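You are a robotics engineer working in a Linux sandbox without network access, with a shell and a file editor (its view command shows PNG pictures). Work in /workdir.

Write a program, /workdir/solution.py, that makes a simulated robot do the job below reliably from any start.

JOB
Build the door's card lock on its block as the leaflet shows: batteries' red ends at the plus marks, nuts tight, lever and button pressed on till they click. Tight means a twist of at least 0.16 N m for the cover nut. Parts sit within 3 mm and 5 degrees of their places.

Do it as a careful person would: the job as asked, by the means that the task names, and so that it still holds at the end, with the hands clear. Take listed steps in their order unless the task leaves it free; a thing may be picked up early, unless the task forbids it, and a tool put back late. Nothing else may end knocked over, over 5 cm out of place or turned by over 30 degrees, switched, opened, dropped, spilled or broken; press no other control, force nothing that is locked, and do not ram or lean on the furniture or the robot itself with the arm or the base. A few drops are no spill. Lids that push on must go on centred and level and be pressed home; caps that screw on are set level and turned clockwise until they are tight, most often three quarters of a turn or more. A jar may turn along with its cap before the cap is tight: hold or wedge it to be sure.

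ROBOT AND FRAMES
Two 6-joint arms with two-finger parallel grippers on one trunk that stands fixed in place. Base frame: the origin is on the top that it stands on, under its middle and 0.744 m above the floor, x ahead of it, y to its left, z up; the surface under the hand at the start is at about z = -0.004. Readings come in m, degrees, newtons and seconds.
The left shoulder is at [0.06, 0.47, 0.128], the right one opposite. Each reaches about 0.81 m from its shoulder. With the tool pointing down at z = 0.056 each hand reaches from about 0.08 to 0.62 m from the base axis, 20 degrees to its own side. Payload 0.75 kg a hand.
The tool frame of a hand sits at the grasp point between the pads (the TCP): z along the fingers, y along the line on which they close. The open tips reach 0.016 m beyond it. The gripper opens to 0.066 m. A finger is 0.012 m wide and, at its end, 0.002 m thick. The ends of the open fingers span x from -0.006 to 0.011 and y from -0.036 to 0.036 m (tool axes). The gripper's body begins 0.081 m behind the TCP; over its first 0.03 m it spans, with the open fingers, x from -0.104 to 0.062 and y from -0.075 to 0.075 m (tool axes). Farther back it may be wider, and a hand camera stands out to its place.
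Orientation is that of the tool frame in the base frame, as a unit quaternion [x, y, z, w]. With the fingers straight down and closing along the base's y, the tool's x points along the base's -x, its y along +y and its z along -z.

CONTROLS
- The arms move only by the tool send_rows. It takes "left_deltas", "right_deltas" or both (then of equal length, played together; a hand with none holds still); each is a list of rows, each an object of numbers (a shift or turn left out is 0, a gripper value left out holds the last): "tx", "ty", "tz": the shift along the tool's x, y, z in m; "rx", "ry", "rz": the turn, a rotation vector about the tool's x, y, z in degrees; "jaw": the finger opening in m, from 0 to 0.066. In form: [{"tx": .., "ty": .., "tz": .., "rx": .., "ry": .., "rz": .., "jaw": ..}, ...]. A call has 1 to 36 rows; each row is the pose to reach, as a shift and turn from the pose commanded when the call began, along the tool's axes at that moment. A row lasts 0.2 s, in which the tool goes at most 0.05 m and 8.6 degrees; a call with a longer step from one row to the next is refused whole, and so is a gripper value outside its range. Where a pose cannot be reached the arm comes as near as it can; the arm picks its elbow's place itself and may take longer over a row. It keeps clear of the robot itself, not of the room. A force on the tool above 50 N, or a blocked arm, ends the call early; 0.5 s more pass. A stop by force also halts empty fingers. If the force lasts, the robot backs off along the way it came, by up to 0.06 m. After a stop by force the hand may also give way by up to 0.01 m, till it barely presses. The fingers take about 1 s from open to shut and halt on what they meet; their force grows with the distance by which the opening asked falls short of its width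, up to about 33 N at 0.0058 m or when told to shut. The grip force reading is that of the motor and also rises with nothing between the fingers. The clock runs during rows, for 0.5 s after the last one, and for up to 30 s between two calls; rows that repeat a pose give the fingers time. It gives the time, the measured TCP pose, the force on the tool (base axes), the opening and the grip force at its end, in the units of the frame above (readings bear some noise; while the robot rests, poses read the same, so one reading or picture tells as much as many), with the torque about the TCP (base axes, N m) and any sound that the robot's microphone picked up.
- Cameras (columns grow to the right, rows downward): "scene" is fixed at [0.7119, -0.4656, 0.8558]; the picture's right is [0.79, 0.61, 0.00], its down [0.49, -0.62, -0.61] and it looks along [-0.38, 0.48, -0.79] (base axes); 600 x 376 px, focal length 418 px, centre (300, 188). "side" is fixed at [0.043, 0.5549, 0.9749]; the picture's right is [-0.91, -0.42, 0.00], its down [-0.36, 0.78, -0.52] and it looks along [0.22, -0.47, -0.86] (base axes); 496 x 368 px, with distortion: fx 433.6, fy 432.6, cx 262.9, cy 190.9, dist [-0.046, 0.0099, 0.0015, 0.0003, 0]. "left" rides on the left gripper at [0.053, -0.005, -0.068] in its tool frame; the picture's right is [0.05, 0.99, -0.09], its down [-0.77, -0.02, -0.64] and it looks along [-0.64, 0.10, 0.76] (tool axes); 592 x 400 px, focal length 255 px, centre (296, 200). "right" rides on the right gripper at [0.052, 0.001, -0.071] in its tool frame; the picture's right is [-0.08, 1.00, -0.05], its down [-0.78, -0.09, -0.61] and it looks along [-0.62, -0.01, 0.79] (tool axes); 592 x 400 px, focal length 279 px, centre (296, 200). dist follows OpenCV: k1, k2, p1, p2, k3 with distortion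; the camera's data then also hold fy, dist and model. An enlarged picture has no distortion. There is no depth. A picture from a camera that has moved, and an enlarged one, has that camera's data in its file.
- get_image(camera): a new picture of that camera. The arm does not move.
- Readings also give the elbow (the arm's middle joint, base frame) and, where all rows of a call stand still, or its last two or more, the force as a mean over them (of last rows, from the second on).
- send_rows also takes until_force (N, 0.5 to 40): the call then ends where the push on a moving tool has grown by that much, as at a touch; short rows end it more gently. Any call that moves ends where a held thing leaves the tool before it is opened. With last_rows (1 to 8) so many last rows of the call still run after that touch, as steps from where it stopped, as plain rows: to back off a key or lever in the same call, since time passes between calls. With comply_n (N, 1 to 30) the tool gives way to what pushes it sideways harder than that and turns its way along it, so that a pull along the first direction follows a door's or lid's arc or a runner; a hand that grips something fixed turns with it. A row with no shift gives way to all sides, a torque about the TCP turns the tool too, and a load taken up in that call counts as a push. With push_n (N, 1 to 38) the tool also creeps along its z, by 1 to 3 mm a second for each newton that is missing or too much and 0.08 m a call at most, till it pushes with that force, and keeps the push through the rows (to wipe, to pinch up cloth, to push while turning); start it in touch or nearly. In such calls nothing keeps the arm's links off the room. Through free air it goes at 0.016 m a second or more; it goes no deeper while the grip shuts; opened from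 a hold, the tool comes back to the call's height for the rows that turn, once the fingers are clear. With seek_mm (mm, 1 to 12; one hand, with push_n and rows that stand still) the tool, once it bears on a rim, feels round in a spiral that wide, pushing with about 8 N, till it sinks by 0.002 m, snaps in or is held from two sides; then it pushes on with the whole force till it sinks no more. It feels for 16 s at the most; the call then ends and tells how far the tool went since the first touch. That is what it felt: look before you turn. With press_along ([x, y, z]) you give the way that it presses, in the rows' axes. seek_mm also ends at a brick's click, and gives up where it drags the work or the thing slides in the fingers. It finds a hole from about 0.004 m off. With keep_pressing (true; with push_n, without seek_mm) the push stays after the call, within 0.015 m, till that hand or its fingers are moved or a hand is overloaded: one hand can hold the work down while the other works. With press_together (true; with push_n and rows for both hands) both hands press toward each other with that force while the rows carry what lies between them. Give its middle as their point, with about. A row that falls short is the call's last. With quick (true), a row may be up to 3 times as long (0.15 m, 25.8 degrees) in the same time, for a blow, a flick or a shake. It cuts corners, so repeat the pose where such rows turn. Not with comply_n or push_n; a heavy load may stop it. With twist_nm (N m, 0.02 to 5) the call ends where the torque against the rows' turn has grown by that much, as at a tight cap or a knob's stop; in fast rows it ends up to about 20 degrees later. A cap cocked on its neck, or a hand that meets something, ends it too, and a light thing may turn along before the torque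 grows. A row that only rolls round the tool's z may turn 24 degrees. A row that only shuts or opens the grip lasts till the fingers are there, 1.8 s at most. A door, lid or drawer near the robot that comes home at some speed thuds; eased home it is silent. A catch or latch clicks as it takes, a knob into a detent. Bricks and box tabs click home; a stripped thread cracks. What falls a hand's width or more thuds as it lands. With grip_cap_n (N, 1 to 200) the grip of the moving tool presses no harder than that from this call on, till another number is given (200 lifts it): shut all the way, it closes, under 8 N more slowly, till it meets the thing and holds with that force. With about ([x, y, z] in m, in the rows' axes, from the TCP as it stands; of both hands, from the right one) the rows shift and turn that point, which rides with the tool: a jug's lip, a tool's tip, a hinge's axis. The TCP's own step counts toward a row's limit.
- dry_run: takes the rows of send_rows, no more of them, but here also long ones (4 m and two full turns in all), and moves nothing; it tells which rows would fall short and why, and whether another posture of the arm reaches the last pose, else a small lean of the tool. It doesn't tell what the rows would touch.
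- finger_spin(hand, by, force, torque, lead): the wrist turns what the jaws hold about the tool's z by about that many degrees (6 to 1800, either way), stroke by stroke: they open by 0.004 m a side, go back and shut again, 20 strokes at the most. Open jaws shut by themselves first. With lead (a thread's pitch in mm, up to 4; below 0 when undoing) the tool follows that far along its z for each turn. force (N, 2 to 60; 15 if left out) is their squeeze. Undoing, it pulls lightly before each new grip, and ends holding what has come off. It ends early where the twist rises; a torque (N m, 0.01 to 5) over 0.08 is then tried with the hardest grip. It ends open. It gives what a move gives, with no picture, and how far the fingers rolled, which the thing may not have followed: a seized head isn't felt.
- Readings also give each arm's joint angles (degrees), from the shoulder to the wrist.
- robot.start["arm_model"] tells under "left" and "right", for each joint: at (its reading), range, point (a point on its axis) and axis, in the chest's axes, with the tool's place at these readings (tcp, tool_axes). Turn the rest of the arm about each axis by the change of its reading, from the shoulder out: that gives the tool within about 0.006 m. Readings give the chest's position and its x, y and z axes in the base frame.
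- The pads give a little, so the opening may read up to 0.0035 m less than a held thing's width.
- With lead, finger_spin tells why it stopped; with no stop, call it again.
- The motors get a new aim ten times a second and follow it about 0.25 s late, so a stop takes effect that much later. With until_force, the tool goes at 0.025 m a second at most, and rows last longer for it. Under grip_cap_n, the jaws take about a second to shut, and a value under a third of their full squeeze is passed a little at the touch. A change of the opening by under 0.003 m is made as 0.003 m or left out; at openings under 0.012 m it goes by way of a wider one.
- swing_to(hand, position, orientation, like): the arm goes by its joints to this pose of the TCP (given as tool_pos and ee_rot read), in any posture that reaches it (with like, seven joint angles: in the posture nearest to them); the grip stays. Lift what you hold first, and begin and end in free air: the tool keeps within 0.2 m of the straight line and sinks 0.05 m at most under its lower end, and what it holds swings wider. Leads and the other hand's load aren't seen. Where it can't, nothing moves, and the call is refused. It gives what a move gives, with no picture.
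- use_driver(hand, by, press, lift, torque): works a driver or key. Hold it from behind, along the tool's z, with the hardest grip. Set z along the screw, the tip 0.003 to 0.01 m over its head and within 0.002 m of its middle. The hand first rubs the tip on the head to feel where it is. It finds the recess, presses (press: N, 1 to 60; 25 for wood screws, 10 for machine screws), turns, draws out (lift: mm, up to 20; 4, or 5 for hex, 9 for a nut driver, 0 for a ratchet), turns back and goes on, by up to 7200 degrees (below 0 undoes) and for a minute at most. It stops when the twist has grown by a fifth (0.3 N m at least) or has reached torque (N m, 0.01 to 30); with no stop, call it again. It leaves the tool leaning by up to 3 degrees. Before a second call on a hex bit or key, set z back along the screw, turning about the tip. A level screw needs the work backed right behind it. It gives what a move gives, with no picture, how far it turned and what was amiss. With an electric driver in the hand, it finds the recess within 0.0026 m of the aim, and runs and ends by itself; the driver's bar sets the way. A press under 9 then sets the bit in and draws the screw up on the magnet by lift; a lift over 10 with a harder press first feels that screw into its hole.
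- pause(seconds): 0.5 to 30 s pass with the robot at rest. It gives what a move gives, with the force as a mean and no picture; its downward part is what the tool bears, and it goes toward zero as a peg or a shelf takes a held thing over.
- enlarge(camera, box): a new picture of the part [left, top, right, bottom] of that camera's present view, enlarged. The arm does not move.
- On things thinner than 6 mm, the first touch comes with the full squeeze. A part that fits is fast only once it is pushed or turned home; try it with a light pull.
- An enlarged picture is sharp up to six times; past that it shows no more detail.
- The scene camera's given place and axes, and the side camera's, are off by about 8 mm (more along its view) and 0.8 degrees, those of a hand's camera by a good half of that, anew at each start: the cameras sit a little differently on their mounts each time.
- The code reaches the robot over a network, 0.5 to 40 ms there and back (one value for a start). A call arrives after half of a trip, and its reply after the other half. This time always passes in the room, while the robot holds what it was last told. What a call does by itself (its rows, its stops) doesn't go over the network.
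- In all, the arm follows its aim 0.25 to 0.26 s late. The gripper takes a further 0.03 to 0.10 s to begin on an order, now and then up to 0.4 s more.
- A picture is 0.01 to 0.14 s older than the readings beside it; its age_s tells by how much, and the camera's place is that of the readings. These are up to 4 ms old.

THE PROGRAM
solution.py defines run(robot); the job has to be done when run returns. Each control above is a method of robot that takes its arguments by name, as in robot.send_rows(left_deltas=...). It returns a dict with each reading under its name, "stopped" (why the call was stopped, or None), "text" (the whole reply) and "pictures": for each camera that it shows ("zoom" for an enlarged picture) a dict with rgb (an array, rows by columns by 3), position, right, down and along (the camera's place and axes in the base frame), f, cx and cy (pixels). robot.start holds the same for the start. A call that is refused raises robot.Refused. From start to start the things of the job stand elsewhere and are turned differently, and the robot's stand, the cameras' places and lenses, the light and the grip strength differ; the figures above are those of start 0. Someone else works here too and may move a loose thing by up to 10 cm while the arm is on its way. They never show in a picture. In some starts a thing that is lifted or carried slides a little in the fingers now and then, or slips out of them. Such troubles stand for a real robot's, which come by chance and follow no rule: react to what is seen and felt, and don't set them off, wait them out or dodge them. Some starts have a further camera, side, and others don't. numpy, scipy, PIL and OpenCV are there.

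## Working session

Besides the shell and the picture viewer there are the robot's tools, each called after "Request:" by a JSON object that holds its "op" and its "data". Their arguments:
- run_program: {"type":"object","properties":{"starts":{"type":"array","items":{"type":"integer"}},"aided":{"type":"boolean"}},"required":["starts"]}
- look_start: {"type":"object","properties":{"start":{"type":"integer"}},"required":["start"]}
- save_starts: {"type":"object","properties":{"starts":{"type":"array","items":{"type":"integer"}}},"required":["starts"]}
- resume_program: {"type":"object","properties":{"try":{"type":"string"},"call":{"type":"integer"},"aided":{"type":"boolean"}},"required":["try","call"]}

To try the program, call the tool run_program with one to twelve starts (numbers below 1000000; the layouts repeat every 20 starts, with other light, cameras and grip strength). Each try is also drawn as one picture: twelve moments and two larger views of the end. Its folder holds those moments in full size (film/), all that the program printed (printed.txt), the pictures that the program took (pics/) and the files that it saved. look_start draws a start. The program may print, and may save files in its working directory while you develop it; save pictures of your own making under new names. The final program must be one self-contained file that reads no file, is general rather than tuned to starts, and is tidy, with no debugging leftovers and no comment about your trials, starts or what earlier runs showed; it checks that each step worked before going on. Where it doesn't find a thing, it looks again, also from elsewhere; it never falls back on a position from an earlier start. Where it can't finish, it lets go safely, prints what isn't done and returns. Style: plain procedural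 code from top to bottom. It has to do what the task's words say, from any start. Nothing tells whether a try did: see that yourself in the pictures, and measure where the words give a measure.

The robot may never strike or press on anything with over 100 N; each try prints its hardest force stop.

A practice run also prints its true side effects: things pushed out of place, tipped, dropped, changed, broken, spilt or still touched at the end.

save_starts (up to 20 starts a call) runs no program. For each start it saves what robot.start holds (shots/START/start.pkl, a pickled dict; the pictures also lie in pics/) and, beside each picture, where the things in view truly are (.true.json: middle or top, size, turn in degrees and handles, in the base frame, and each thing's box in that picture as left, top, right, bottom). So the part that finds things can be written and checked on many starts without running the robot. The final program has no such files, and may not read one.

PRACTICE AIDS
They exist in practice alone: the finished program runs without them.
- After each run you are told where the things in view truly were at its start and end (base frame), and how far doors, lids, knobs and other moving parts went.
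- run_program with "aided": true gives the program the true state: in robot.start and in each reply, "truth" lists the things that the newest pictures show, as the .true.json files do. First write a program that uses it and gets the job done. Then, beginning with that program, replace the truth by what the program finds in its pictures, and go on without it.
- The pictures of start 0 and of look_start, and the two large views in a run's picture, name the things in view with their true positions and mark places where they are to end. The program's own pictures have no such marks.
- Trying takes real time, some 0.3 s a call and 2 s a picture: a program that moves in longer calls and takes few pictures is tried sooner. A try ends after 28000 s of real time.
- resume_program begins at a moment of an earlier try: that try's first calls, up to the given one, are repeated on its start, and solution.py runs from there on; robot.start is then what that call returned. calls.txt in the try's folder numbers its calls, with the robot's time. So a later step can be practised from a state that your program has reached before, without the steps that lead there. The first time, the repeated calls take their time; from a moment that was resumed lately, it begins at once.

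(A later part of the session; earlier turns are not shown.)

```bash
cd /workdir && cat src/d_parts.py src/e_arm.py
```

```text
# ---------------------------------------------------------------- the lock's parts and the work board
# The block's frame has its origin on the middle of the steel plate, x towards the battery end and the label at -y.
# Each part's frame sits at its foot and is turned as the part is in the finished lock.

BOARD_TOP, TABLE_TOP, COVER_TOP = -46, -57, 29
SPINDLE_STAND = (-240, 50)
NUT_PITCH = 0.8 * MM
TWIST_LEAST, TWIST_AIM = 0.16, 0.205  # N m: what counts as tight, and that with a margin
SPINDLE_X, BOLT_X, STUD_X, HOLDER_X, SLOT_PITCH, SPINDLE_DEPTH = -55, -102, 136, 87, 17.8, 20


def pin(x, y, size, height, tip, foot=0):
    return [disc(x, y, size, foot, height - 2, rims='' if foot else 'bottom'), round_hole(x, y, tip, height)]


BLOCK = shape(
    box(0, 0, 340, 110, BOARD_TOP, -2, 1.5, 'top sides'), box(0, 0, 292.1, 55.1, -2, 0, 0, 'top'),
    patch(SPINDLE_X, 0, 8.7, 8.7, 0), *pin(BOLT_X, 0, 5.9, 38, 3.6),
    *[p for x in (-STUD_X, STUD_X) for p in [disc(x, 0, 8.9, 0, 26), *pin(x, 0, 4.9, 39, 3, 26)]],
    *[p for x, y in ((-12, 14), (-12, -14), (24, 18), (24, -18), (53.5, 0), (120.5, 0)) for p in pin(x, y, 3.9, 9, 1.6)])
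BOARD = shape(box(0, -60, 778, 328, TABLE_TOP, BOARD_TOP))
TABLE = shape(box(0, 0, 3000, 3000, TABLE_TOP - 40, TABLE_TOP, 0, 'bottom'))
FIXTURES = shape(
    box(*SPINDLE_STAND, 32, 32, BOARD_TOP, BOARD_TOP + 22), box(-316, -175, 12, 30, BOARD_TOP, BOARD_TOP + 22),
    *[box(x, y + side, 6, 3, BOARD_TOP, BOARD_TOP + 3) for x in (226, 264) for y in (-50, 0, 50) for side in (-7.5, 7.5)])
LEAFLET = shape(moved(box(0, 25, 426, 50, 0, 302), shift(0, 110 * MM, TABLE_TOP * MM) @ turn(EX, -30)))
ROBOT_FEET = shape(disc(0, 0, 116, -20, 170), *[p for y in (470, -470) for p in (
    box(60, y, 218, 218, -20, 2), disc(60, y, 218, 0, 14), disc(60, y, 136, 0, 75), disc(60, y, 116, 75, 170))])


def holder_shape():
    pieces = [box(0, 0, 54.4, 54, 0, 3.7, 0, 'bottom')]
    for side in (1, -1):
        pieces += [box(side * 27.25, 0, 2.6, 54.1, 0, 15.4), box(0, side * 26.2, 52, 1.7, 0, 10.3, 0, 'top'),
                   box(0, side * 8.9, 52, 2.45, 0, 10.1, 0, 'top'), box(side * 33.2, 0, 9.2, 15.2, 0, 3.3, 0, 'top'),
                   round_hole(side * 33.5, 0, 6, 3.3)]
    for y, plus in ((SLOT_PITCH, 17.2), (0, -17.2), (-SLOT_PITCH, 17.2)):
        pieces += [patch(plus, y, 13.5, 11.2, 3.8), patch(-plus, y, 8.4, 2.2, 3.8)]
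    return shape(*pieces)


def nut_shape():
    slopes = np.radians(np.arange(5, 35, 6))
    out = np.c_[np.sin(slopes), 0 * slopes, np.cos(slopes)]
    dome = mark(edge_rows(15.9 * out + 1.1 * EZ, np.cross(EY, out), out @ turn(EZ, 15)[:3, :3], out @ turn(EZ, -15)[:3, :3], 0.01))
    knurl = mark(line((10, 0.35, 1), (10, 0.35, 13), EX, EX)[::3])
    return shape(disc(0, 0, 19.8, 0, 14.2, rims='bottom'), toothed(20.1, 19.15, 24, 0.26, 0.8, 14.2), round_hole(0, 0, 17.85, 14.2),
                 round_hole(0, 0, 5.6, 0, -EZ), *[moved(piece, turn(EZ, by)) for by in range(0, 360, 30) for piece in (dome, knurl)])


def lever_shape():
    """The lever mirrors too much to be fitted by its tones, so it goes by hue; its short ends count twice."""
    handle = box(0, -44.4, 21.2, 110.3, 22, 36, 3)
    ends = mark(handle['edges'][np.abs(handle['edges'][:, 3]) > 0.9])
    return dict(shape(disc(0, 0, 42, 0, 3.4), disc(0, 0, 24, 8, 22, rims=''), handle, ends), by='hues')


def grip(width, low, height, yaws, x=0, y=0):
    """A way to hold a part: the fingers close at these yaws, bear on it at this height and reach down to low."""
    return {'width': width * MM, 'low': low * MM, 'at': np.array([x, y, height]) * MM, 'yaws': yaws}


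ALONG, ACROSS, ROUND = (0, 180), (90, 270), tuple(np.arange(0, 360, 15))

# period: the turn about z that leaves a part as it was, 0 for any.  middle: its middle (mm).
PARTS = {
    'spindle': {
        'body': shape(box(0, 0, 7.7, 7.7, 0, 68, 0, 'sides bottom'), patch(0, 0, 7.3, 7.3, 68)),
        'period': 90, 'middle': (0, 0, 34), 'tips': (90,), 'grips': [grip(8, 50, 58, ALONG + ACROSS)]},
    'cassette': {
        'body': shape(disc(0, 0, 43.8, 0, 11.2, rims='bottom'), round_hole(0, 0, 42.5, 12), patch(0, 0, 8.7, 8.7, 12)),
        'period': 90, 'middle': (0, 0, 6), 'overhangs': (16, 24, 32), 'weight': 0.8, 'grips': [grip(44, 2, 7, ROUND)]},
    'bush': {
        'body': shape(disc(0, 0, 24, 0, 13), round_hole(0, 0, 6.85, 13)),
        'period': 0, 'middle': (0, 0, 6.5), 'tips': (90,), 'overhangs': (30, 42), 'grips': [grip(24, 2.5, 8, ROUND)]},
    'wheel': {
        'body': shape(disc(0, 0, 31, 0, 12, rims=''), toothed(32.1, 28.15, 16, 0.26, 0.75, 12), patch(0, 0, 8.7, 8.7, 12)),
        'period': 90, 'middle': (0, 0, 6), 'overhangs': (23, 33), 'grips': [grip(31, 2, 7, tuple(np.arange(11.25, 360, 22.5)))]},
    'motor': {
        'body': shape(box(0, 0, 21.8, 39.8, 0, 5.8), box(0, 0, 21.8, 18.8, 5.9, 21, 3.85), round_hole(0, 14.05, 5.65, 5.8),
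                      round_hole(0, -14.05, 5.65, 5.8)),
        'period': 180, 'middle': (0, 0, 10.5), 'overhangs': (18, 30), 'grips': [grip(19, 10, 14.5, ALONG), grip(22, 8, 13.5, ACROSS)]},
    'circuit': {
        'body': shape(box(0, 0, 35.6, 47.7, 0, 4), box(-2, 0, 18, 22, 4, 17, 1), box(13.5, 0, 6.8, 17.8, 4, 10.9),
                      round_hole(0, 18, 5.9, 4), round_hole(0, -18, 5.9, 4),
                      *[patch(x, y, 4.1, 2.1, 4.9) for x in (-14, -8, 10) for y in (-20, -15, 15, 20)]),
        'period': 360, 'middle': (0, 0, 8.5), 'overhangs': (14, 23), 'grips': [grip(22, 7, 12, ALONG, -2)]},
    'holder': {
        'body': holder_shape(), 'period': 360, 'middle': (0, 0, 7.7), 'overhangs': (11, 18), 'grips': [grip(54, 2, 6.5, ALONG)]},
    'battery': {
        'body': shape(*[moved(p, shift(0, 0, 7 * MM) @ turn(EY, 90)) for p in (disc(0, 0, 14, -25, 23.9), band(14, 12))]),
        'period': 360, 'middle': (0, 0, 7), 'overhangs': (16,), 'grips': [grip(14, 3.5, 7, ALONG)], 'top': grip(0, 14, 14, ALONG)},
    'cover': {
        'body': shape(box(0, 0, 300.2, 63.1, 0, 30.8), box(29, 0, 82, 36, 30.5, 41.8, 3.1), round_hole(-STUD_X, 0, 6.4, 30.8),
                      round_hole(STUD_X, 0, 6.4, 30.8), round_hole(BOLT_X, 0, 8.8, 30.8), round_hole(SPINDLE_X, 0, 13.3, 30.8)),
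        'period': 360, 'middle': (0, 0, 21), 'weight': 4.5, 'grips': [grip(36, 32.5, 36.5, ALONG, 4)]},
    'nut': {
        'body': nut_shape(), 'period': 0, 'middle': (0, 0, 8.5), 'tips': (90, 126), 'overhangs': (36,), 'grips': [grip(20, 3, 8.5, ROUND)]},
    'lever': {
        'body': lever_shape(), 'period': 360, 'middle': (0, -39.5, 18), 'tips': (8, 16, 23), 'weight': 1.5, 'grips': [grip(22, 23, 29, ACROSS, 0, -16)],
        'top': grip(0, 36, 36, ROUND, 0, -8)},
    'button': {
        'body': shape(disc(0, 0, 21.9, 0, 12, rims='bottom'), disc(0, 0, 25.9, 11.5, 23, 2.3), round_hole(0, 0, 22.5, 23),
                      round_hole(0, 0, 6.6, 0, -EZ)),
        'period': 0, 'middle': (0, 0, 11.5), 'tips': (80,), 'overhangs': (32,), 'grips': [grip(26, 10, 17, ROUND)],
        'top': grip(0, 23, 23, ROUND)},
}


def dots(xs, ys, z):
    return np.array([(x, y, z) for x in xs for y in ys]) * MM


# Shares of red, green and blue light, and points of each part that show them.
HUES = {'red': (0.72, 0.13, 0.15), 'brass': (0.55, 0.34, 0.11), 'blue': (0.1, 0.27, 0.63), 'plain': (0.33, 0.35, 0.32), 'green': (0.23, 0.51, 0.26)}
PAINT = {
    'spindle': [('plain', dots((-1, 1), (-1, 1), 68))],
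    'cassette': [('plain', dots((-12, 12), (-12, 0, 12), 12))],
    'bush': [('red', dots((-6, 6), (-5, 0, 5), 9))],
    'wheel': [('plain', dots((-8, 8), (-7, 0, 7), 12))],
    'motor': [('brass', dots((-7, 7), (-17, 17), 5.8)), ('plain', dots((-5, 5), (-3, 3), 21))],
    'circuit': [('plain', dots((-6, 2), (-6, 6), 17))],
    'holder': [('red', dots((13, 21), (-21, -14.5, 14.5, 21), 4)), ('plain', dots((-4, 4), (-18, 0, 18), 4))],
    'battery': [('blue', dots((-20, -12, -4, 4), (0,), 7)), ('red', dots((17, 20), (-2, 2), 10))],
    'cover': [('brass', dots((-120, -80, -35, 90, 115), (-18, 18), 31)), ('plain', dots((0, 20, 40, 60), (-10, 10), 42))],
    'nut': [('plain', dots((-4, 4), (-4, 0, 4), 11))],
    'lever': [('brass', dots((-6, 6), (-92, -70, -48, -26, 0), 30))],
    'button': [('brass', ring(0, 0, 20, 21)[::4, :3])],
}
# The score above which a sighting of each kind is trusted.  Half of it will do for want of a better one.
SURE = {'spindle': 0.42, 'cassette': 0.36, 'bush': 0.46, 'wheel': 0.44, 'motor': 0.44, 'circuit': 0.34, 'holder': 0.38, 'battery': 0.38,
        'cover': 0.45, 'nut': 0.3, 'lever': 0.34, 'button': 0.3}


def finger_pieces(opening, sections, edges=range(12)):
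    """Both fingers in the tool's frame, from their sections: x from and to, y from and to beyond the pad, z."""
    pieces = []
    for side in (1, -1):
        rings = [(np.array([[x1, y0, z], [x0, y0, z], [x0, y1, z], [x1, y1, z]]) + (0, opening / 2 / MM, 0)) * (1, side, 1)
                 for x0, x1, y0, y1, z in sections]
        pieces += [wedge(a, b, edges) for a, b in zip(rings, rings[1:])]
    return pieces


FINGER = ((-1.2, 8.65, 0, 1.5, 16), (-14.4, 15.7, 3.7, 17.6, -20), (-21, 19, 7, 33, -42), (-24, 25, 8, 27, -62))


@functools.lru_cache(maxsize=None)
def hand_bulk(millimetres):
    """The fingers at this opening with their pads, the gripper's body, its camera and the wrist."""
    fingers = finger_pieces(millimetres * MM, ((-2.5, 9, 0, 2, 16), (-15, 17, 0, 19, -20), (-22, 22, 0, 34, -42), (-30, 30, 0, 40, -81)))
    return shape(*fingers, box(-21, 0, 174, 158, -150, -77), box(55, 0, 36, 50, -90, -58), disc(0, 0, 90, -250, -150))


def step(kind, x, y, z, entry, yaw=0, **more):
    """A step of the leaflet: where the part's foot ends up (mm), and how far above that it meets its pin or hole."""
    return {'kind': kind, 'seat': shift(x * MM, y * MM, z * MM) @ turn(EZ, yaw), 'entry': entry * MM, 'hover': (entry + 20) * MM, **more}


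STEPS = [
    step('spindle', SPINDLE_X, 0, -SPINDLE_DEPTH, SPINDLE_DEPTH),
    step('cassette', SPINDLE_X, 0, 0, 68 - SPINDLE_DEPTH, on='spindle'),
    step('bush', BOLT_X, 0, 0, 38),
    step('wheel', SPINDLE_X, 0, 12, 56 - SPINDLE_DEPTH, on='spindle'),
    step('motor', -12, 0, 0, 9),
    step('circuit', 24, 0, 0, 9),
    step('holder', HOLDER_X, 0, 0, 9),
    *[step('battery', HOLDER_X, side * SLOT_PITCH, 3, 9, 0 if side else 180, on='holder', short=4 * MM, bite=2.5 * MM) for side in (0, 1, -1)],
    step('cover', 0, 0, -2, 24, hover=72 * MM, first_view=2, then=13 * MM),
    *[step('nut', side * STUD_X, 0, COVER_TOP, 10, tilts=(0,), bite=2.5 * MM, roll=140) for side in (1, -1)],
    step('lever', SPINDLE_X, 0, COVER_TOP, 39 - SPINDLE_DEPTH, on='spindle', clicks=True),
    step('button', BOLT_X, 0, COVER_TOP, 9, clicks=True)]

# ---------------------------------------------------------------- the arms

UPPER_ARM, FOREARM, HAND_LENGTH, ELBOW_SET = np.hypot(0.06, 0.3), 0.3, 0.1997, np.degrees(np.arctan2(0.06, 0.3))
JOINT_LOW, JOINT_HIGH = np.array([-170, -100, 8, -170, 8, -171]), np.array([170, 67, 174, 170, 122, 171])
LEAST_REVERSAL = np.array([0.04, 0.15, 0.15, 0.12, 0.12, 0.2])
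JOINT_STIFFNESS = np.array([3.4, 3.5, 3.5, 1.4, 2.0, 1.0])  # N m per degree
DOWN = turn(EY, 180)
OPEN = 0.066


class Trouble(Exception):
    """A step went wrong in a way that calls for a fresh look and another attempt."""


def spin(axis, degrees):
    c, s = np.cos(np.radians(degrees)), np.sin(np.radians(degrees))
    return np.array([[c, -s, 0], [s, c, 0], [0, 0, 1]] if axis == 'z' else [[c, 0, s], [0, 1, 0], [-s, 0, c]])


def forward(arm, q):
    """The tool's pose that the robot reckons from six joint angles."""
    waist = spin('z', arm['sense'] * q[0])
    forearm = waist @ spin('y', q[1] + q[2])
    tool = forearm @ spin('z', arm['sense'] * q[3]) @ spin('y', q[4]) @ spin('z', arm['sense'] * q[5])
    upper = waist @ spin('y', q[1] + ELBOW_SET)
    return frame(tool, arm['shoulder'] + upper[:, 2] * UPPER_ARM + forearm[:, 2] * FOREARM + tool[:, 2] * HAND_LENGTH)


def backward(arm, T):
    """The joint angles for a reckoned pose, elbow up; beyond reach, those of the stretched arm."""
    wrist = T[:3, 3] - T[:3, 2] * HAND_LENGTH - arm['shoulder']
    far, waist = np.linalg.norm(wrist), heading(wrist)
    line_of_sight = np.degrees(np.arccos(wrist[2] / far))
    upper, lower = (np.degrees(np.arccos(np.clip((a * a + far * far - b * b) / (2 * a * far), -1, 1)))
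                    for a, b in ((UPPER_ARM, FOREARM), (FOREARM, UPPER_ARM)))
    rest = (spin('z', waist) @ spin('y', line_of_sight + lower)).T @ T[:3, :3]
    return np.array([arm['sense'] * waist, line_of_sight - upper - ELBOW_SET, upper + lower + ELBOW_SET,
                     arm['sense'] * heading(rest[:2, 2]), np.degrees(np.arccos(np.clip(rest[2, 2], -1, 1))),
                     arm['sense'] * heading((-rest[2, 0], rest[2, 1]))])


def tool_at(arm, q=None):
    """Where the tool truly is at these joint readings (by default the present ones)."""
    return arm['trim'] @ shift(arm['base']) @ forward(arm, (arm['q'] if q is None else q) + arm['offsets'])


def joints_for(arm, T):
    return backward(arm, shift(-arm['base']) @ inverse(arm['trim']) @ T) - arm['offsets']


def joint_room(q):
    """How many degrees the joints are from their limits; a nearly stretched elbow counts as one."""
    return min((q - JOINT_LOW).min(), (JOINT_HIGH - q).min(), q[2] - 32)


def give(arm, q, force):
    """By how many degrees each joint gives way to a downward force on the tool."""
    heights = np.array([forward(arm, q + 0.1 * step)[2, 3] for step in np.eye(6)])
    return -force * (heights - forward(arm, q)[2, 3]) / np.radians(0.1) / JOINT_STIFFNESS


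def softness(arm, q):
    """By how many degrees each joint sags under the arm and its load, and by how many its friction holds it back."""
    forearm = np.sin(np.radians(q[1] + q[2]))
    tool = forward(arm, q * (0, 1, 1, 1, 1, 1))[0, 2]
    elbow_load = FOREARM * forearm + 0.08 * tool
    shoulder_load = elbow_load + 1.3 * UPPER_ARM * np.sin(np.radians(q[1] + ELBOW_SET))
    sag = np.array([0, 2.1 * shoulder_load, 1.4 * elbow_load, 0, 0, 0]) + (give(arm, q, arm['load']) if arm['load'] else 0)
    return sag, np.array([0.12, 0.1 + 0.55 * abs(sag[1]), 0.42, 0.15, 0.25, 0.15])


def new_arm(robot, name):
    start, picture = robot.start, robot.start['pictures'][name]
    side = 1 if name == 'left' else -1
    arm = {'robot': robot, 'name': name, 'side': side, 'sense': -side, 'shoulder': np.array([0.06, 0.47 * side, 0.128]),
           'offsets': np.zeros(6), 'base': np.zeros(3), 'trim': np.eye(4), 'held': None, 'load': 0, 'clicked': False, 'jaw': OPEN,
           'lens': {key: picture[key] for key in ('f', 'cx', 'cy')}, 'size': np.array(picture['rgb'].shape[1::-1]),
           'lag': np.zeros((6, 2)), 'doubt': np.tile(np.diag([0.3, 0.1]) ** 2, (6, 1, 1)), 'way': np.zeros(6)}
    read(arm, start)
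    axes = Rotation.from_matrix(np.column_stack([picture['right'], picture['down'], picture['along']])).as_matrix()
    arm['mount'] = inverse(forward(arm, arm['q'])) @ frame(axes, picture['position'])
    lose_track(arm)
    return arm


def read(arm, reply):
    name = arm['name']
    rough = forward(arm, np.delete(reply[name + '_joint angles'], 2))
    arm['q'] = backward(arm, frame(rough[:3, :3], reply[name + '_tool_pos']))
    arm['opening'], arm['force'], arm['torque'] = reply[name + '_opening'], np.array(reply[name + '_force']), reply[name + '_wrist_torque']
    for sound in re.findall('snap|click|pop', ' '.join(re.findall('heard:.*', reply['text']))):
        arm['clicked'] = sound != 'pop'
    return reply


def aim_for(arm, q, way):
    """The command that brings the joints to q when they come to it in these directions."""
    sag, friction = softness(arm, q)
    return q - sag - arm['lag'][:, 0] + way * (friction + arm['lag'][:, 1])


def lose_track(arm):
    """After the robot has changed its own command, reckons that command from the readings."""
    arm['command'] = aim_for(arm, arm['q'], arm['way'])
    arm['lost'] = True


def regain_track(arm):
    """In free air, gives the robot its command afresh, so that rows count from a known pose again."""
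    arm['way'] = np.zeros(6)
    arm['command'] = aim_for(arm, arm['q'], arm['way'])
    pose = forward(arm, arm['command'])
    try:
        read(arm, arm['robot'].swing_to(hand=arm['name'], position=pose[:3, 3].tolist(), like=np.insert(arm['q'], 2, 0).tolist(),
                                        orientation=Rotation.from_matrix(pose[:3, :3]).as_quat().tolist()))
        arm['lost'] = False
    except arm['robot'].Refused:
        arm['doubt'][:, 0, 0] += 0.3 ** 2


def learn_lag(arm, travel):
    """Updates each moved joint's sag and friction from where it came to rest (a small Kalman filter)."""
    surprise = aim_for(arm, arm['q'], arm['way']) - arm['command']
    for j in np.flatnonzero(travel > 0):
        doubt, seen = arm['doubt'][j], np.array([1, -arm['way'][j]])
        doubt += np.diag([0.03, 0.01]) ** 2 * (1 + min(np.linalg.norm(travel), 60) / 3)
        gain = doubt @ seen / (seen @ doubt @ seen + 0.06 ** 2)
        arm['lag'][j] += gain * surprise[j]
        doubt -= np.outer(gain, seen @ doubt)


def rows_between(start, poses):
    """Rows, as send_rows takes them, from a commanded pose to further ones."""
    steps = [gap(np.eye(4), inverse(start) @ T) for T in poses]
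    return [dict(zip(('tx', 'ty', 'tz', 'rx', 'ry', 'rz'), map(float, np.r_[s[:3], np.degrees(s[3:])]))) for s in steps]


def send(arm, rows, **options):
    try:
        return read(arm, arm['robot'].send_rows(**{arm['name'] + '_deltas': rows}, **options))
    except arm['robot'].Refused as refusal:
        raise Trouble(f'a move was refused ({refusal})')


def drive(arm, aims, **options):
    """Sends joint commands, a row each.  Gives the last reply."""
    for first in range(0, len(aims), 36):
        some = aims[first:first + 36]
        rows = rows_between(forward(arm, arm['command']), [forward(arm, aim) for aim in some])
        reply = send(arm, [dict(row, jaw=arm['jaw']) for row in rows], **options)
        arm['command'] = some[-1]
        if reply['stopped']:
            lose_track(arm)
            break
    return reply


def ramp(start, end, pace=0.7):
    return list(np.linspace(start, end, 2 + int(np.abs(end - start).max() / pace))[1:])


def follow(arm, path, free=True, **options):
    """Takes the joints through a list of readings, a row each, making up for their sag and friction.

    free says that nothing is touched on the way."""
    q, command, aims = arm['q'], arm['command'], []
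    travel = np.abs(np.array(path) - q).max(0)
    stirred = travel > np.where((path[-1] - q) * arm['way'] < 0, LEAST_REVERSAL, 0.04)
    for goal in path:
        arm['way'] = np.where(stirred & (np.abs(goal - q) > 1e-3), np.sign(goal - q), arm['way'])
        aims = aims or ramp(command, np.where(stirred, aim_for(arm, q, arm['way']), command))
        aims.append(np.where(stirred, aim_for(arm, goal, arm['way']), command))
        q = goal
    reply = drive(arm, aims + aims[-1:], **options)
    if free and not reply['stopped']:
        learn_lag(arm, travel * stirred)
    return reply


def press(arm, goal, force):
    """Aims for a pose, and so far beyond it with each joint that the tool bears straight down with about this force."""
    q = joints_for(arm, goal)
    beyond = give(arm, q, force)
    arm['way'] = np.sign(np.round(q + beyond - arm['q'], 1))
    aim = aim_for(arm, q, arm['way']) + beyond
    return drive(arm, ramp(arm['command'], aim, 0.5) + [aim] * 2)


def relax(arm):
    """Takes all push off the tool, leaving it where it is."""
    arm['way'] = np.zeros(6)
    return drive(arm, ramp(arm['command'], aim_for(arm, arm['q'], arm['way']), 1.0))


def eased(count):
    """Shares of a way, one for each row, that start and end gently."""
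    steps = np.minimum(np.minimum(np.arange(count) + 1, 0.6 * np.arange(count, 0, -1)), 2)
    return np.cumsum(steps) / steps.sum()


def straight(arm, goal, pace=0.012):
    """Joint readings along the straight line to a pose, at about pace metres a row."""
    start = tool_at(arm)
    step = gap(start, goal)
    count = int(max(np.linalg.norm(step[:3]) / pace, np.degrees(np.linalg.norm(step[3:])) / 4) * 1.2) + 2
    path = [joints_for(arm, nudge(start, step * share)) for share in eased(count)]
    if min(map(joint_room, path)) < min(joint_room(arm['q']), 0) - 3 or np.abs(np.diff([arm['q'], *path], axis=0)).max() > 25:
        raise Trouble('a pose is out of reach')
    return path


def sweep(arm, start, goal):
    """Joint readings evenly from one posture to another."""
    poses = [forward(arm, start + (goal - start) * share) for share in np.linspace(0, 1, 7)]
    steps = np.array([gap(a, b) for a, b in zip(poses, poses[1:])])
    rows = 6 * max(np.linalg.norm(steps[:, :3], axis=1).max() / 0.03, np.degrees(np.linalg.norm(steps[:, 3:], axis=1).max()) / 6.5)
    return [start + (goal - start) * share for share in eased(int(rows) + 3)]


def glide(arm, goal, pace=0.012, free=True):
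    return follow(arm, straight(arm, goal, pace), free)


def settle(arm, goal, within, pace=0.008):
    """Glides to a pose through free air, and again while the tool is farther from it than within (m)."""
    for _ in range(4):
        if glide(arm, goal, pace)['stopped']:
            raise Trouble('the hand met something')
        if np.linalg.norm(gap(tool_at(arm), goal)[:3] * (1, 1, 0.7)) < within:
            return


def set_jaw(arm, opening, force=200):
    arm['jaw'] = float(np.clip(opening, 0, OPEN))
    return send(arm, [{'jaw': arm['jaw']}] * 2, grip_cap_n=force)


def roll(arm, by):
    """Turns the wrist alone, clockwise as seen from behind."""
    reply = send(arm, [{'rz': float(a)} for a in ramp(0, by, 22)])
    arm['command'] = arm['command'] + (0, 0, 0, 0, 0, arm['sense'] * by)
    arm['way'][5] = arm['sense'] * np.sign(by)
    if reply['stopped']:
        lose_track(arm)


def twist_on(arm, count):
    """The twist against a clockwise roll (N m), as a mean of the last reading and so many more."""
    torques = [arm['torque']] + [send(arm, [{'rz': 0}])[arm['name'] + '_wrist_torque'] for _ in range(count)]
    return -np.mean(torques, axis=0) @ forward(arm, arm['q'])[:3, 2]
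```

```bash
cd /workdir && cat src/f_look.py src/g_plan.py
```

```text
# ---------------------------------------------------------------- looking through the hand cameras

def camera_at(arm):
    return tool_at(arm) @ arm['mount']


def snap(arm, points=None, most=6.0):
    """A picture from the hand's camera; given points (base frame), enlarged to the part of the view that holds them."""
    robot, name, size = arm['robot'], arm['name'], arm['size']
    if points is None:
        return prepare(robot.get_image(camera=name)['pictures'][name])
    lens = {'f': arm['lens']['f'], 'centre': np.array([arm['lens']['cx'], arm['lens']['cy']])}
    at = np.clip(project(lens, carry(inverse(camera_at(arm)), points)), 0, size)
    half = size / 2 * np.clip((np.ptp(at, axis=0) / size).max(), 1 / most, 0.95)
    middle = np.clip((at.min(0) + at.max(0)) / 2, half, size - half)
    return prepare(robot.enlarge(camera=name, box=[float(v) for v in (*(middle - half), *(middle + half))])['pictures']['zoom'])


def side_by_side(left, right):
    """Two adjoining pictures as one, with the brighter one dimmed to match the other."""
    a, b = left[:, -2:].astype(float), right[:, :2].astype(float)
    usable = (np.maximum(a, b) < 245) & (np.minimum(a, b) > 20)
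    gain = np.median(a[usable] / b[usable]) if usable.any() else 1
    return np.hstack([left * min(1 / gain, 1), right * min(gain, 1)]).astype(np.uint8)


def panorama(arm):
    """The half of the camera's view that the fingers leave free, at twice the size."""
    width, height = (int(v) // 2 for v in arm['size'])
    left, right = (arm['robot'].enlarge(camera=arm['name'], box=[x, 0, x + width, height])['pictures']['zoom'] for x in (0, width))
    return prepare(dict(left, rgb=side_by_side(left['rgb'], right['rgb'])))


def around(points, margin):
    """The points, each pushed out by a margin along all three axes."""
    return (np.reshape(points, (-1, 1, 3)) + np.vstack([np.eye(3), -np.eye(3)]) * margin).reshape(-1, 3)


def finger_screen(arm):
    return shape(*finger_pieces(arm['opening'], FINGER)), inverse(arm['mount']), 1.0 * MM


def find_mount(arm):
    """Corrects the camera's given place on the gripper from the look of the fingers."""
    fingers, given = shape(*finger_pieces(arm['opening'], FINGER[:2], (0, 1, 3, 4, 7))), inverse(arm['mount'])
    pictures = [snap(arm, around(carry(tool_at(arm), fingers['points']), 6 * MM), 2.0)]
    facing = frame(np.diag([1, -1, -1]), carry(given, (0, 0, 0.012)))
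    tries = search(pictures[0], fingers, [shift(0, 0, d * MM) @ given for d in range(-20, 21, 2)], facing, 0.016, 0.5 * MM, keep=8)
    fits = [fit(pictures, fingers, pose, reach=2 * MM, prior=stiffness(10, 10, 0.4, 0.4), expected=given) for _, pose in tries]
    pose, share, _ = max(fits, key=lambda f: f[1], default=(given, 0, None))
    if share > 0.45:
        arm['mount'] = inverse(pose)
    return share > 0.45


def find_block(arm, picture, guess, radius, yaws):
    """The block's pose in the camera's frame, sought round a guess (base frame), with its share and firmness."""
    seen, screens = inverse(camera_at(arm)) @ guess, [finger_screen(arm)]
    tries = search(picture, BLOCK, [seen @ turn(EZ, yaw) for yaw in yaws], seen, radius, max(radius / 45, 1.5 * MM), screens, 6)
    fits = [fit([picture], BLOCK, pose, screens, min(12 * MM, radius / 2)) for _, pose in tries]
    return max(fits, key=lambda f: f[1], default=(seen, 0, None))


def calibrate_arms(work):
    """Finds the joints' offsets, the shoulders' shifts and the block's pose that best explain all views of the block."""
    arms, first = list(work['arms'].values()), work['block']

    def misses(x):
        for arm, y in zip(arms, x[:18].reshape(2, 9)):
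            arm['offsets'], arm['base'] = y[:6], y[6:] * MM
        work['block'] = nudge(first, np.r_[x[18:21] * MM, 0, 0, np.radians(x[21])])
        steps = np.array([gap(work['block'], tool_at(arm, q) @ arm['mount'] @ seen) for arm, q, seen in work['views']])
        steps = steps / np.r_[[0.7 * MM] * 3, np.radians([0.3, 0.3, 0.15])]
        return np.r_[steps.ravel(), x[:18] / np.tile([0.7, 0.7, 0.7, 2.5, 2.5, 3, 2, 2, 1.5], 2)]

    start = np.r_[np.concatenate([np.r_[arm['offsets'], arm['base'] / MM] for arm in arms]), np.zeros(4)]
    misses(least_squares(misses, start, loss='soft_l1', f_scale=2).x)

# ---------------------------------------------------------------- choosing holds and ways

FINGER_TIP, PAD_MIDDLE, PAD_HALF = 16 * MM, 3 * MM, 6 * MM
PICK_RISE, APPROACH_GAP, RELEASE_GAP = 48 * MM, 13 * MM, 5 * MM
TILTS = tuple(range(-56, 57, 8))


def body_of(item):
    return PARTS[item['kind']]['body']


def middle_of(kind, pose):
    return carry(pose, np.array(PARTS[kind]['middle']) * MM)


def hand_of(opening):
    return hand_bulk(round(min(opening, OPEN) / MM))


def obstacles(work, skip=()):
    """The shapes and poses of all that stands on the table, but for the items to skip."""
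    fixed = [(body, work['board']) for body in (BOARD, TABLE, FIXTURES, LEAFLET)] + [(BLOCK, work['block']), (ROBOT_FEET, np.eye(4))]
    loose = [item for item in work['items'] if item['pose'] is not None and not any(item is other for other in skip)]
    return fixed + [(body_of(item), item['pose']) for item in loose]


def on_board(work, points):
    """How far inside the board's edge each point lies, seen from above."""
    return -outside(carry(inverse(work['board']), np.reshape(points, (-1, 3))) * (1, 1, 0), {'planes': BOARD['planes'][:, :4]})


def rested(work, kind, pose):
    """The pose raised or lowered till the part touches the board or the table."""
    points = carry(pose, PARTS[kind]['body']['points'])
    ground = work['board'][2, 3] + np.where(on_board(work, points) > 0, BOARD_TOP, TABLE_TOP) * MM
    return shift(0, 0, (ground - points[:, 2]).max()) @ pose


def hold_pose(grip, yaw, tilt):
    """The tool's pose in the part's frame, leaning by tilt about the line on which the fingers close."""
    slant = np.radians(tilt)
    depth = max((grip['at'][2] - grip['low'] - PAD_HALF * abs(np.sin(slant))) / np.cos(slant), 3 * MM)
    return shift(grip['at']) @ turn(EZ, yaw) @ turn(EY, tilt) @ DOWN @ shift(-PAD_MIDDLE, 0, depth - FINGER_TIP)


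def lifted(tool, height):
    """The tool's pose moved up, as nearly straight as the plane between the fingers allows."""
    return shift(unit(EZ - tool[:3, 1] * tool[2, 1]) * height) @ tool


def strain(arm, tool, rise, roll=0):
    """A cost for the arm's posture at a pose and at a rise above it; infinite if one is out of reach or leaves no room to roll."""
    cost = (angle(tool[:3, 2], -EZ) / 25) ** 2
    for pose in (tool, lifted(tool, rise)):
        q = joints_for(arm, pose)
        if min(joint_room(q), JOINT_HIGH[5] - arm['sense'] * q[5] - roll) < 2:
            return np.inf
        cost += (max(58 - q[2], 0) / 18) ** 2 + (max(20 - min((q - JOINT_LOW).min(), (JOINT_HIGH - q).min()), 0) / 18) ** 2
    return cost


def squeeze(tool, opening, things):
    """A cost for how little room the hand has at a pose and on its way up; infinite if it would touch."""
    hand = hand_of(opening)
    if clearance(hand, tool, things, 1 * MM) < 0.2 * MM:
        return np.inf
    room = min(clearance(hand, lifted(tool, height), things, 7 * MM) for height in (6 * MM, 20 * MM, 40 * MM))
    return np.inf if room < 0.5 * MM else (7 - room / MM) ** 2 / 8


def cheapest(options):
    """The best of some options (cost, further cost, choice); the further cost is a function, called only where it can matter."""
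    best = (np.inf, None)
    for cost, further, choice in sorted(options, key=lambda option: option[0]):
        if cost >= best[0]:
            break
        best = min(best, (cost + further(), choice), key=lambda pair: pair[0])
    return best


def seats_for(work, item, goal, hold):
    """The poses that count as the goal, with a cost for each: turned by the part's symmetry, and leaning where that may be."""
    turned = [goal['pose'] @ turn(EZ, yaw) for yaw in range(0, 360, PARTS[item['kind']]['period'] or 15)]
    leaning = [(1 + (by / 16) ** 2, rested(work, item['kind'], pose @ turn(hold[:3, 1], by))) for pose in turned for by in goal.get('leans', ())]
    return [(0, pose) for pose in turned] + leaning


def best_seat(work, arm, item, goal, hold, width):
    """The best pose in which to put down a part that is held like this, with its cost."""
    nested = [other for other in work['items'] if item['kind'] == 'battery' and other['step'] is not None]
    things = obstacles(work, [item] + nested)
    return cheapest([(cost + strain(arm, pose @ hold, goal['hover'], goal.get('roll', 0)), functools.partial(squeeze, pose @ hold, width + RELEASE_GAP, things), pose)
                     for cost, pose in seats_for(work, item, goal, hold)])


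def best_move(work, item, start, goal):
    """The best way to carry a part from a pose to a goal, with its cost: the arm, the grip and the tool's pose on the part."""
    things, period, known, options = obstacles(work, [item]), PARTS[item['kind']]['period'] or 15, {}, []

    def further(arm, grip, hold, key):
        if key not in known:
            known[key] = best_seat(work, arm, item, goal, hold, grip['width'])[0]
        return known[key] + (squeeze(start @ hold, grip['width'] + APPROACH_GAP, things) if known[key] < np.inf else 0)

    for arm in work['arms'].values():
        for grip in PARTS[item['kind']]['grips']:
            for tilt in goal.get('tilts', TILTS):
                for yaw in grip['yaws']:
                    hold, key = hold_pose(grip, yaw, tilt), (arm['name'], grip['width'], tilt, yaw % period)
                    options.append((strain(arm, start @ hold, PICK_RISE), functools.partial(further, arm, grip, hold, key), (arm, grip, hold)))
    return cheapest(options)


def free_spots(work, item):
    """Poses in which the part would stand flat and clear of all else, within the reach of both arms."""
    kind, body = item['kind'], body_of(item)
    things = [thing for thing in obstacles(work, [item]) if thing[0] is not BOARD and thing[0] is not TABLE]
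    places = [(x, y) for x in np.arange(0.13, 0.36, 0.015) for y in np.arange(-0.12, 0.121, 0.03)]
    spots = []
    for yaw in range(0, PARTS[kind]['period'] or 1, 45):
        found = []
        for x, y in sorted(places, key=lambda p: np.hypot(p[0] - 0.24, p[1] / 2)):
            pose = rested(work, kind, shift(x, y, 0) @ turn(EZ, heading(work['block'][:3, 0]) + yaw) @ shift(-body['middle']))
            inside = on_board(work, carry(pose, body['points']))
            flat = inside.min() > 2 * MM or inside.max() < -15 * MM
            apart = all(np.linalg.norm(pose[:3, 3] - other[:3, 3]) > 0.05 for other in found)
            if flat and apart and len(found) < 3 and clearance(body, pose, things) > 18 * MM:
                found.append(pose)
        spots += found
    return spots


def plan_move(work, item, goal):
    """The next carry that brings a part towards its goal: straight there, or first to a spot from where that is easier."""
    cost, move = best_move(work, item, item['pose'], goal)
    best = (cost, move, goal)
    if cost > 9:
        leans = (-24, -12, 12, 24) if item['pose'][2, 2] < 0.7 else ()
        onward = [(best_move(work, item, pose, goal)[0], pose) for pose in free_spots(work, item)]
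        for later, pose in sorted(onward, key=lambda pair: pair[0]):
            if later + 4 < best[0]:
                stop = {'pose': pose, 'hover': 30 * MM, 'leans': leans}
                cost, move = best_move(work, item, item['pose'], stop)
                best = min(best, (cost + later + 3, move, stop), key=lambda plan: plan[0])
    if best[0] == np.inf:
        raise Trouble(f"the {item['kind']} lies where no hand can take it")
    return (*best[1], best[2])


def raised(arm, q, height):
    """A posture that holds the hand higher by about so much."""
    straight_up = joints_for(arm, shift(0, 0, height) @ tool_at(arm, q))
    if joint_room(straight_up) > 8:
        return straight_up
    back = np.degrees(height / np.linalg.norm(tool_at(arm, q)[:2, 3] - arm['shoulder'][:2]))
    return np.clip(q + (0, -back, 0, 0, back, 0), JOINT_LOW, JOINT_HIGH)


def rise(arm, height):
    """Takes the hand up, as straight as the arm allows."""
    try:
        glide(arm, lifted(tool_at(arm), height), 0.008, free=False)
    except Trouble:
        follow(arm, sweep(arm, arm['q'], raised(arm, arm['q'], height)), free=False)


def travel(work, arm, goal):
    """Takes the hand to a pose by a way that keeps it and its load clear of everything."""
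    other = next(a for a in work['arms'].values() if a is not arm)
    things = obstacles(work, [arm['held']['item']] if arm['held'] else []) + [(hand_of(OPEN), tool_at(other))]
    bodies = [(hand_of(max(arm['opening'], arm['jaw'])), np.eye(4))]
    if arm['held']:
        bodies.append((body_of(arm['held']['item']), arm['held']['pose']))

    def room(q):
        return min(clearance(body, tool_at(arm, q) @ place, things, 20 * MM) for body, place in bodies)

    if arm['lost'] and room(arm['q']) > 10 * MM:
        regain_track(arm)
    arm['trim'] = np.eye(4)
    start, end = arm['q'], joints_for(arm, goal)
    if joint_room(end) < 0:
        raise Trouble('a pose is out of reach')
    need, routes = min(20 * MM, 0.9 * room(start), 0.9 * room(end)), []
    for first, last in ((0, 0), (0, 0.06), (0.06, 0), (0.06, 0.06), (0.12, 0.06), (0.06, 0.12), (0.12, 0.12), (0.2, 0.2)):
        stops = [start] + [raised(arm, q, height) for q, height in ((start, first), (end, last)) if height] + [end]
        path = [q for a, b in zip(stops, stops[1:]) for q in sweep(arm, a, b)]
        routes.append((min(map(room, path)), path))
        if routes[-1][0] >= need:
            break
    least, path = max(routes, key=lambda route: route[0])
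    if least < min(need, 4 * MM):
        raise Trouble('there is no clear way for the hand')
    if follow(arm, path)['stopped']:
        raise Trouble('the hand met something on its way')
    arm['parked'] = False


def parking_pose(arm):
    return shift(0.29, 0.42 * arm['side'], 0.21) @ turn(EZ, -20 * arm['side']) @ DOWN


def park(work, arm):
    if not arm.get('parked'):
        travel(work, arm, parking_pose(arm))
        arm['parked'] = True


def take_turn(work, arm):
    """Gets the other arm out of this one's way."""
    park(work, next(a for a in work['arms'].values() if a is not arm))
```

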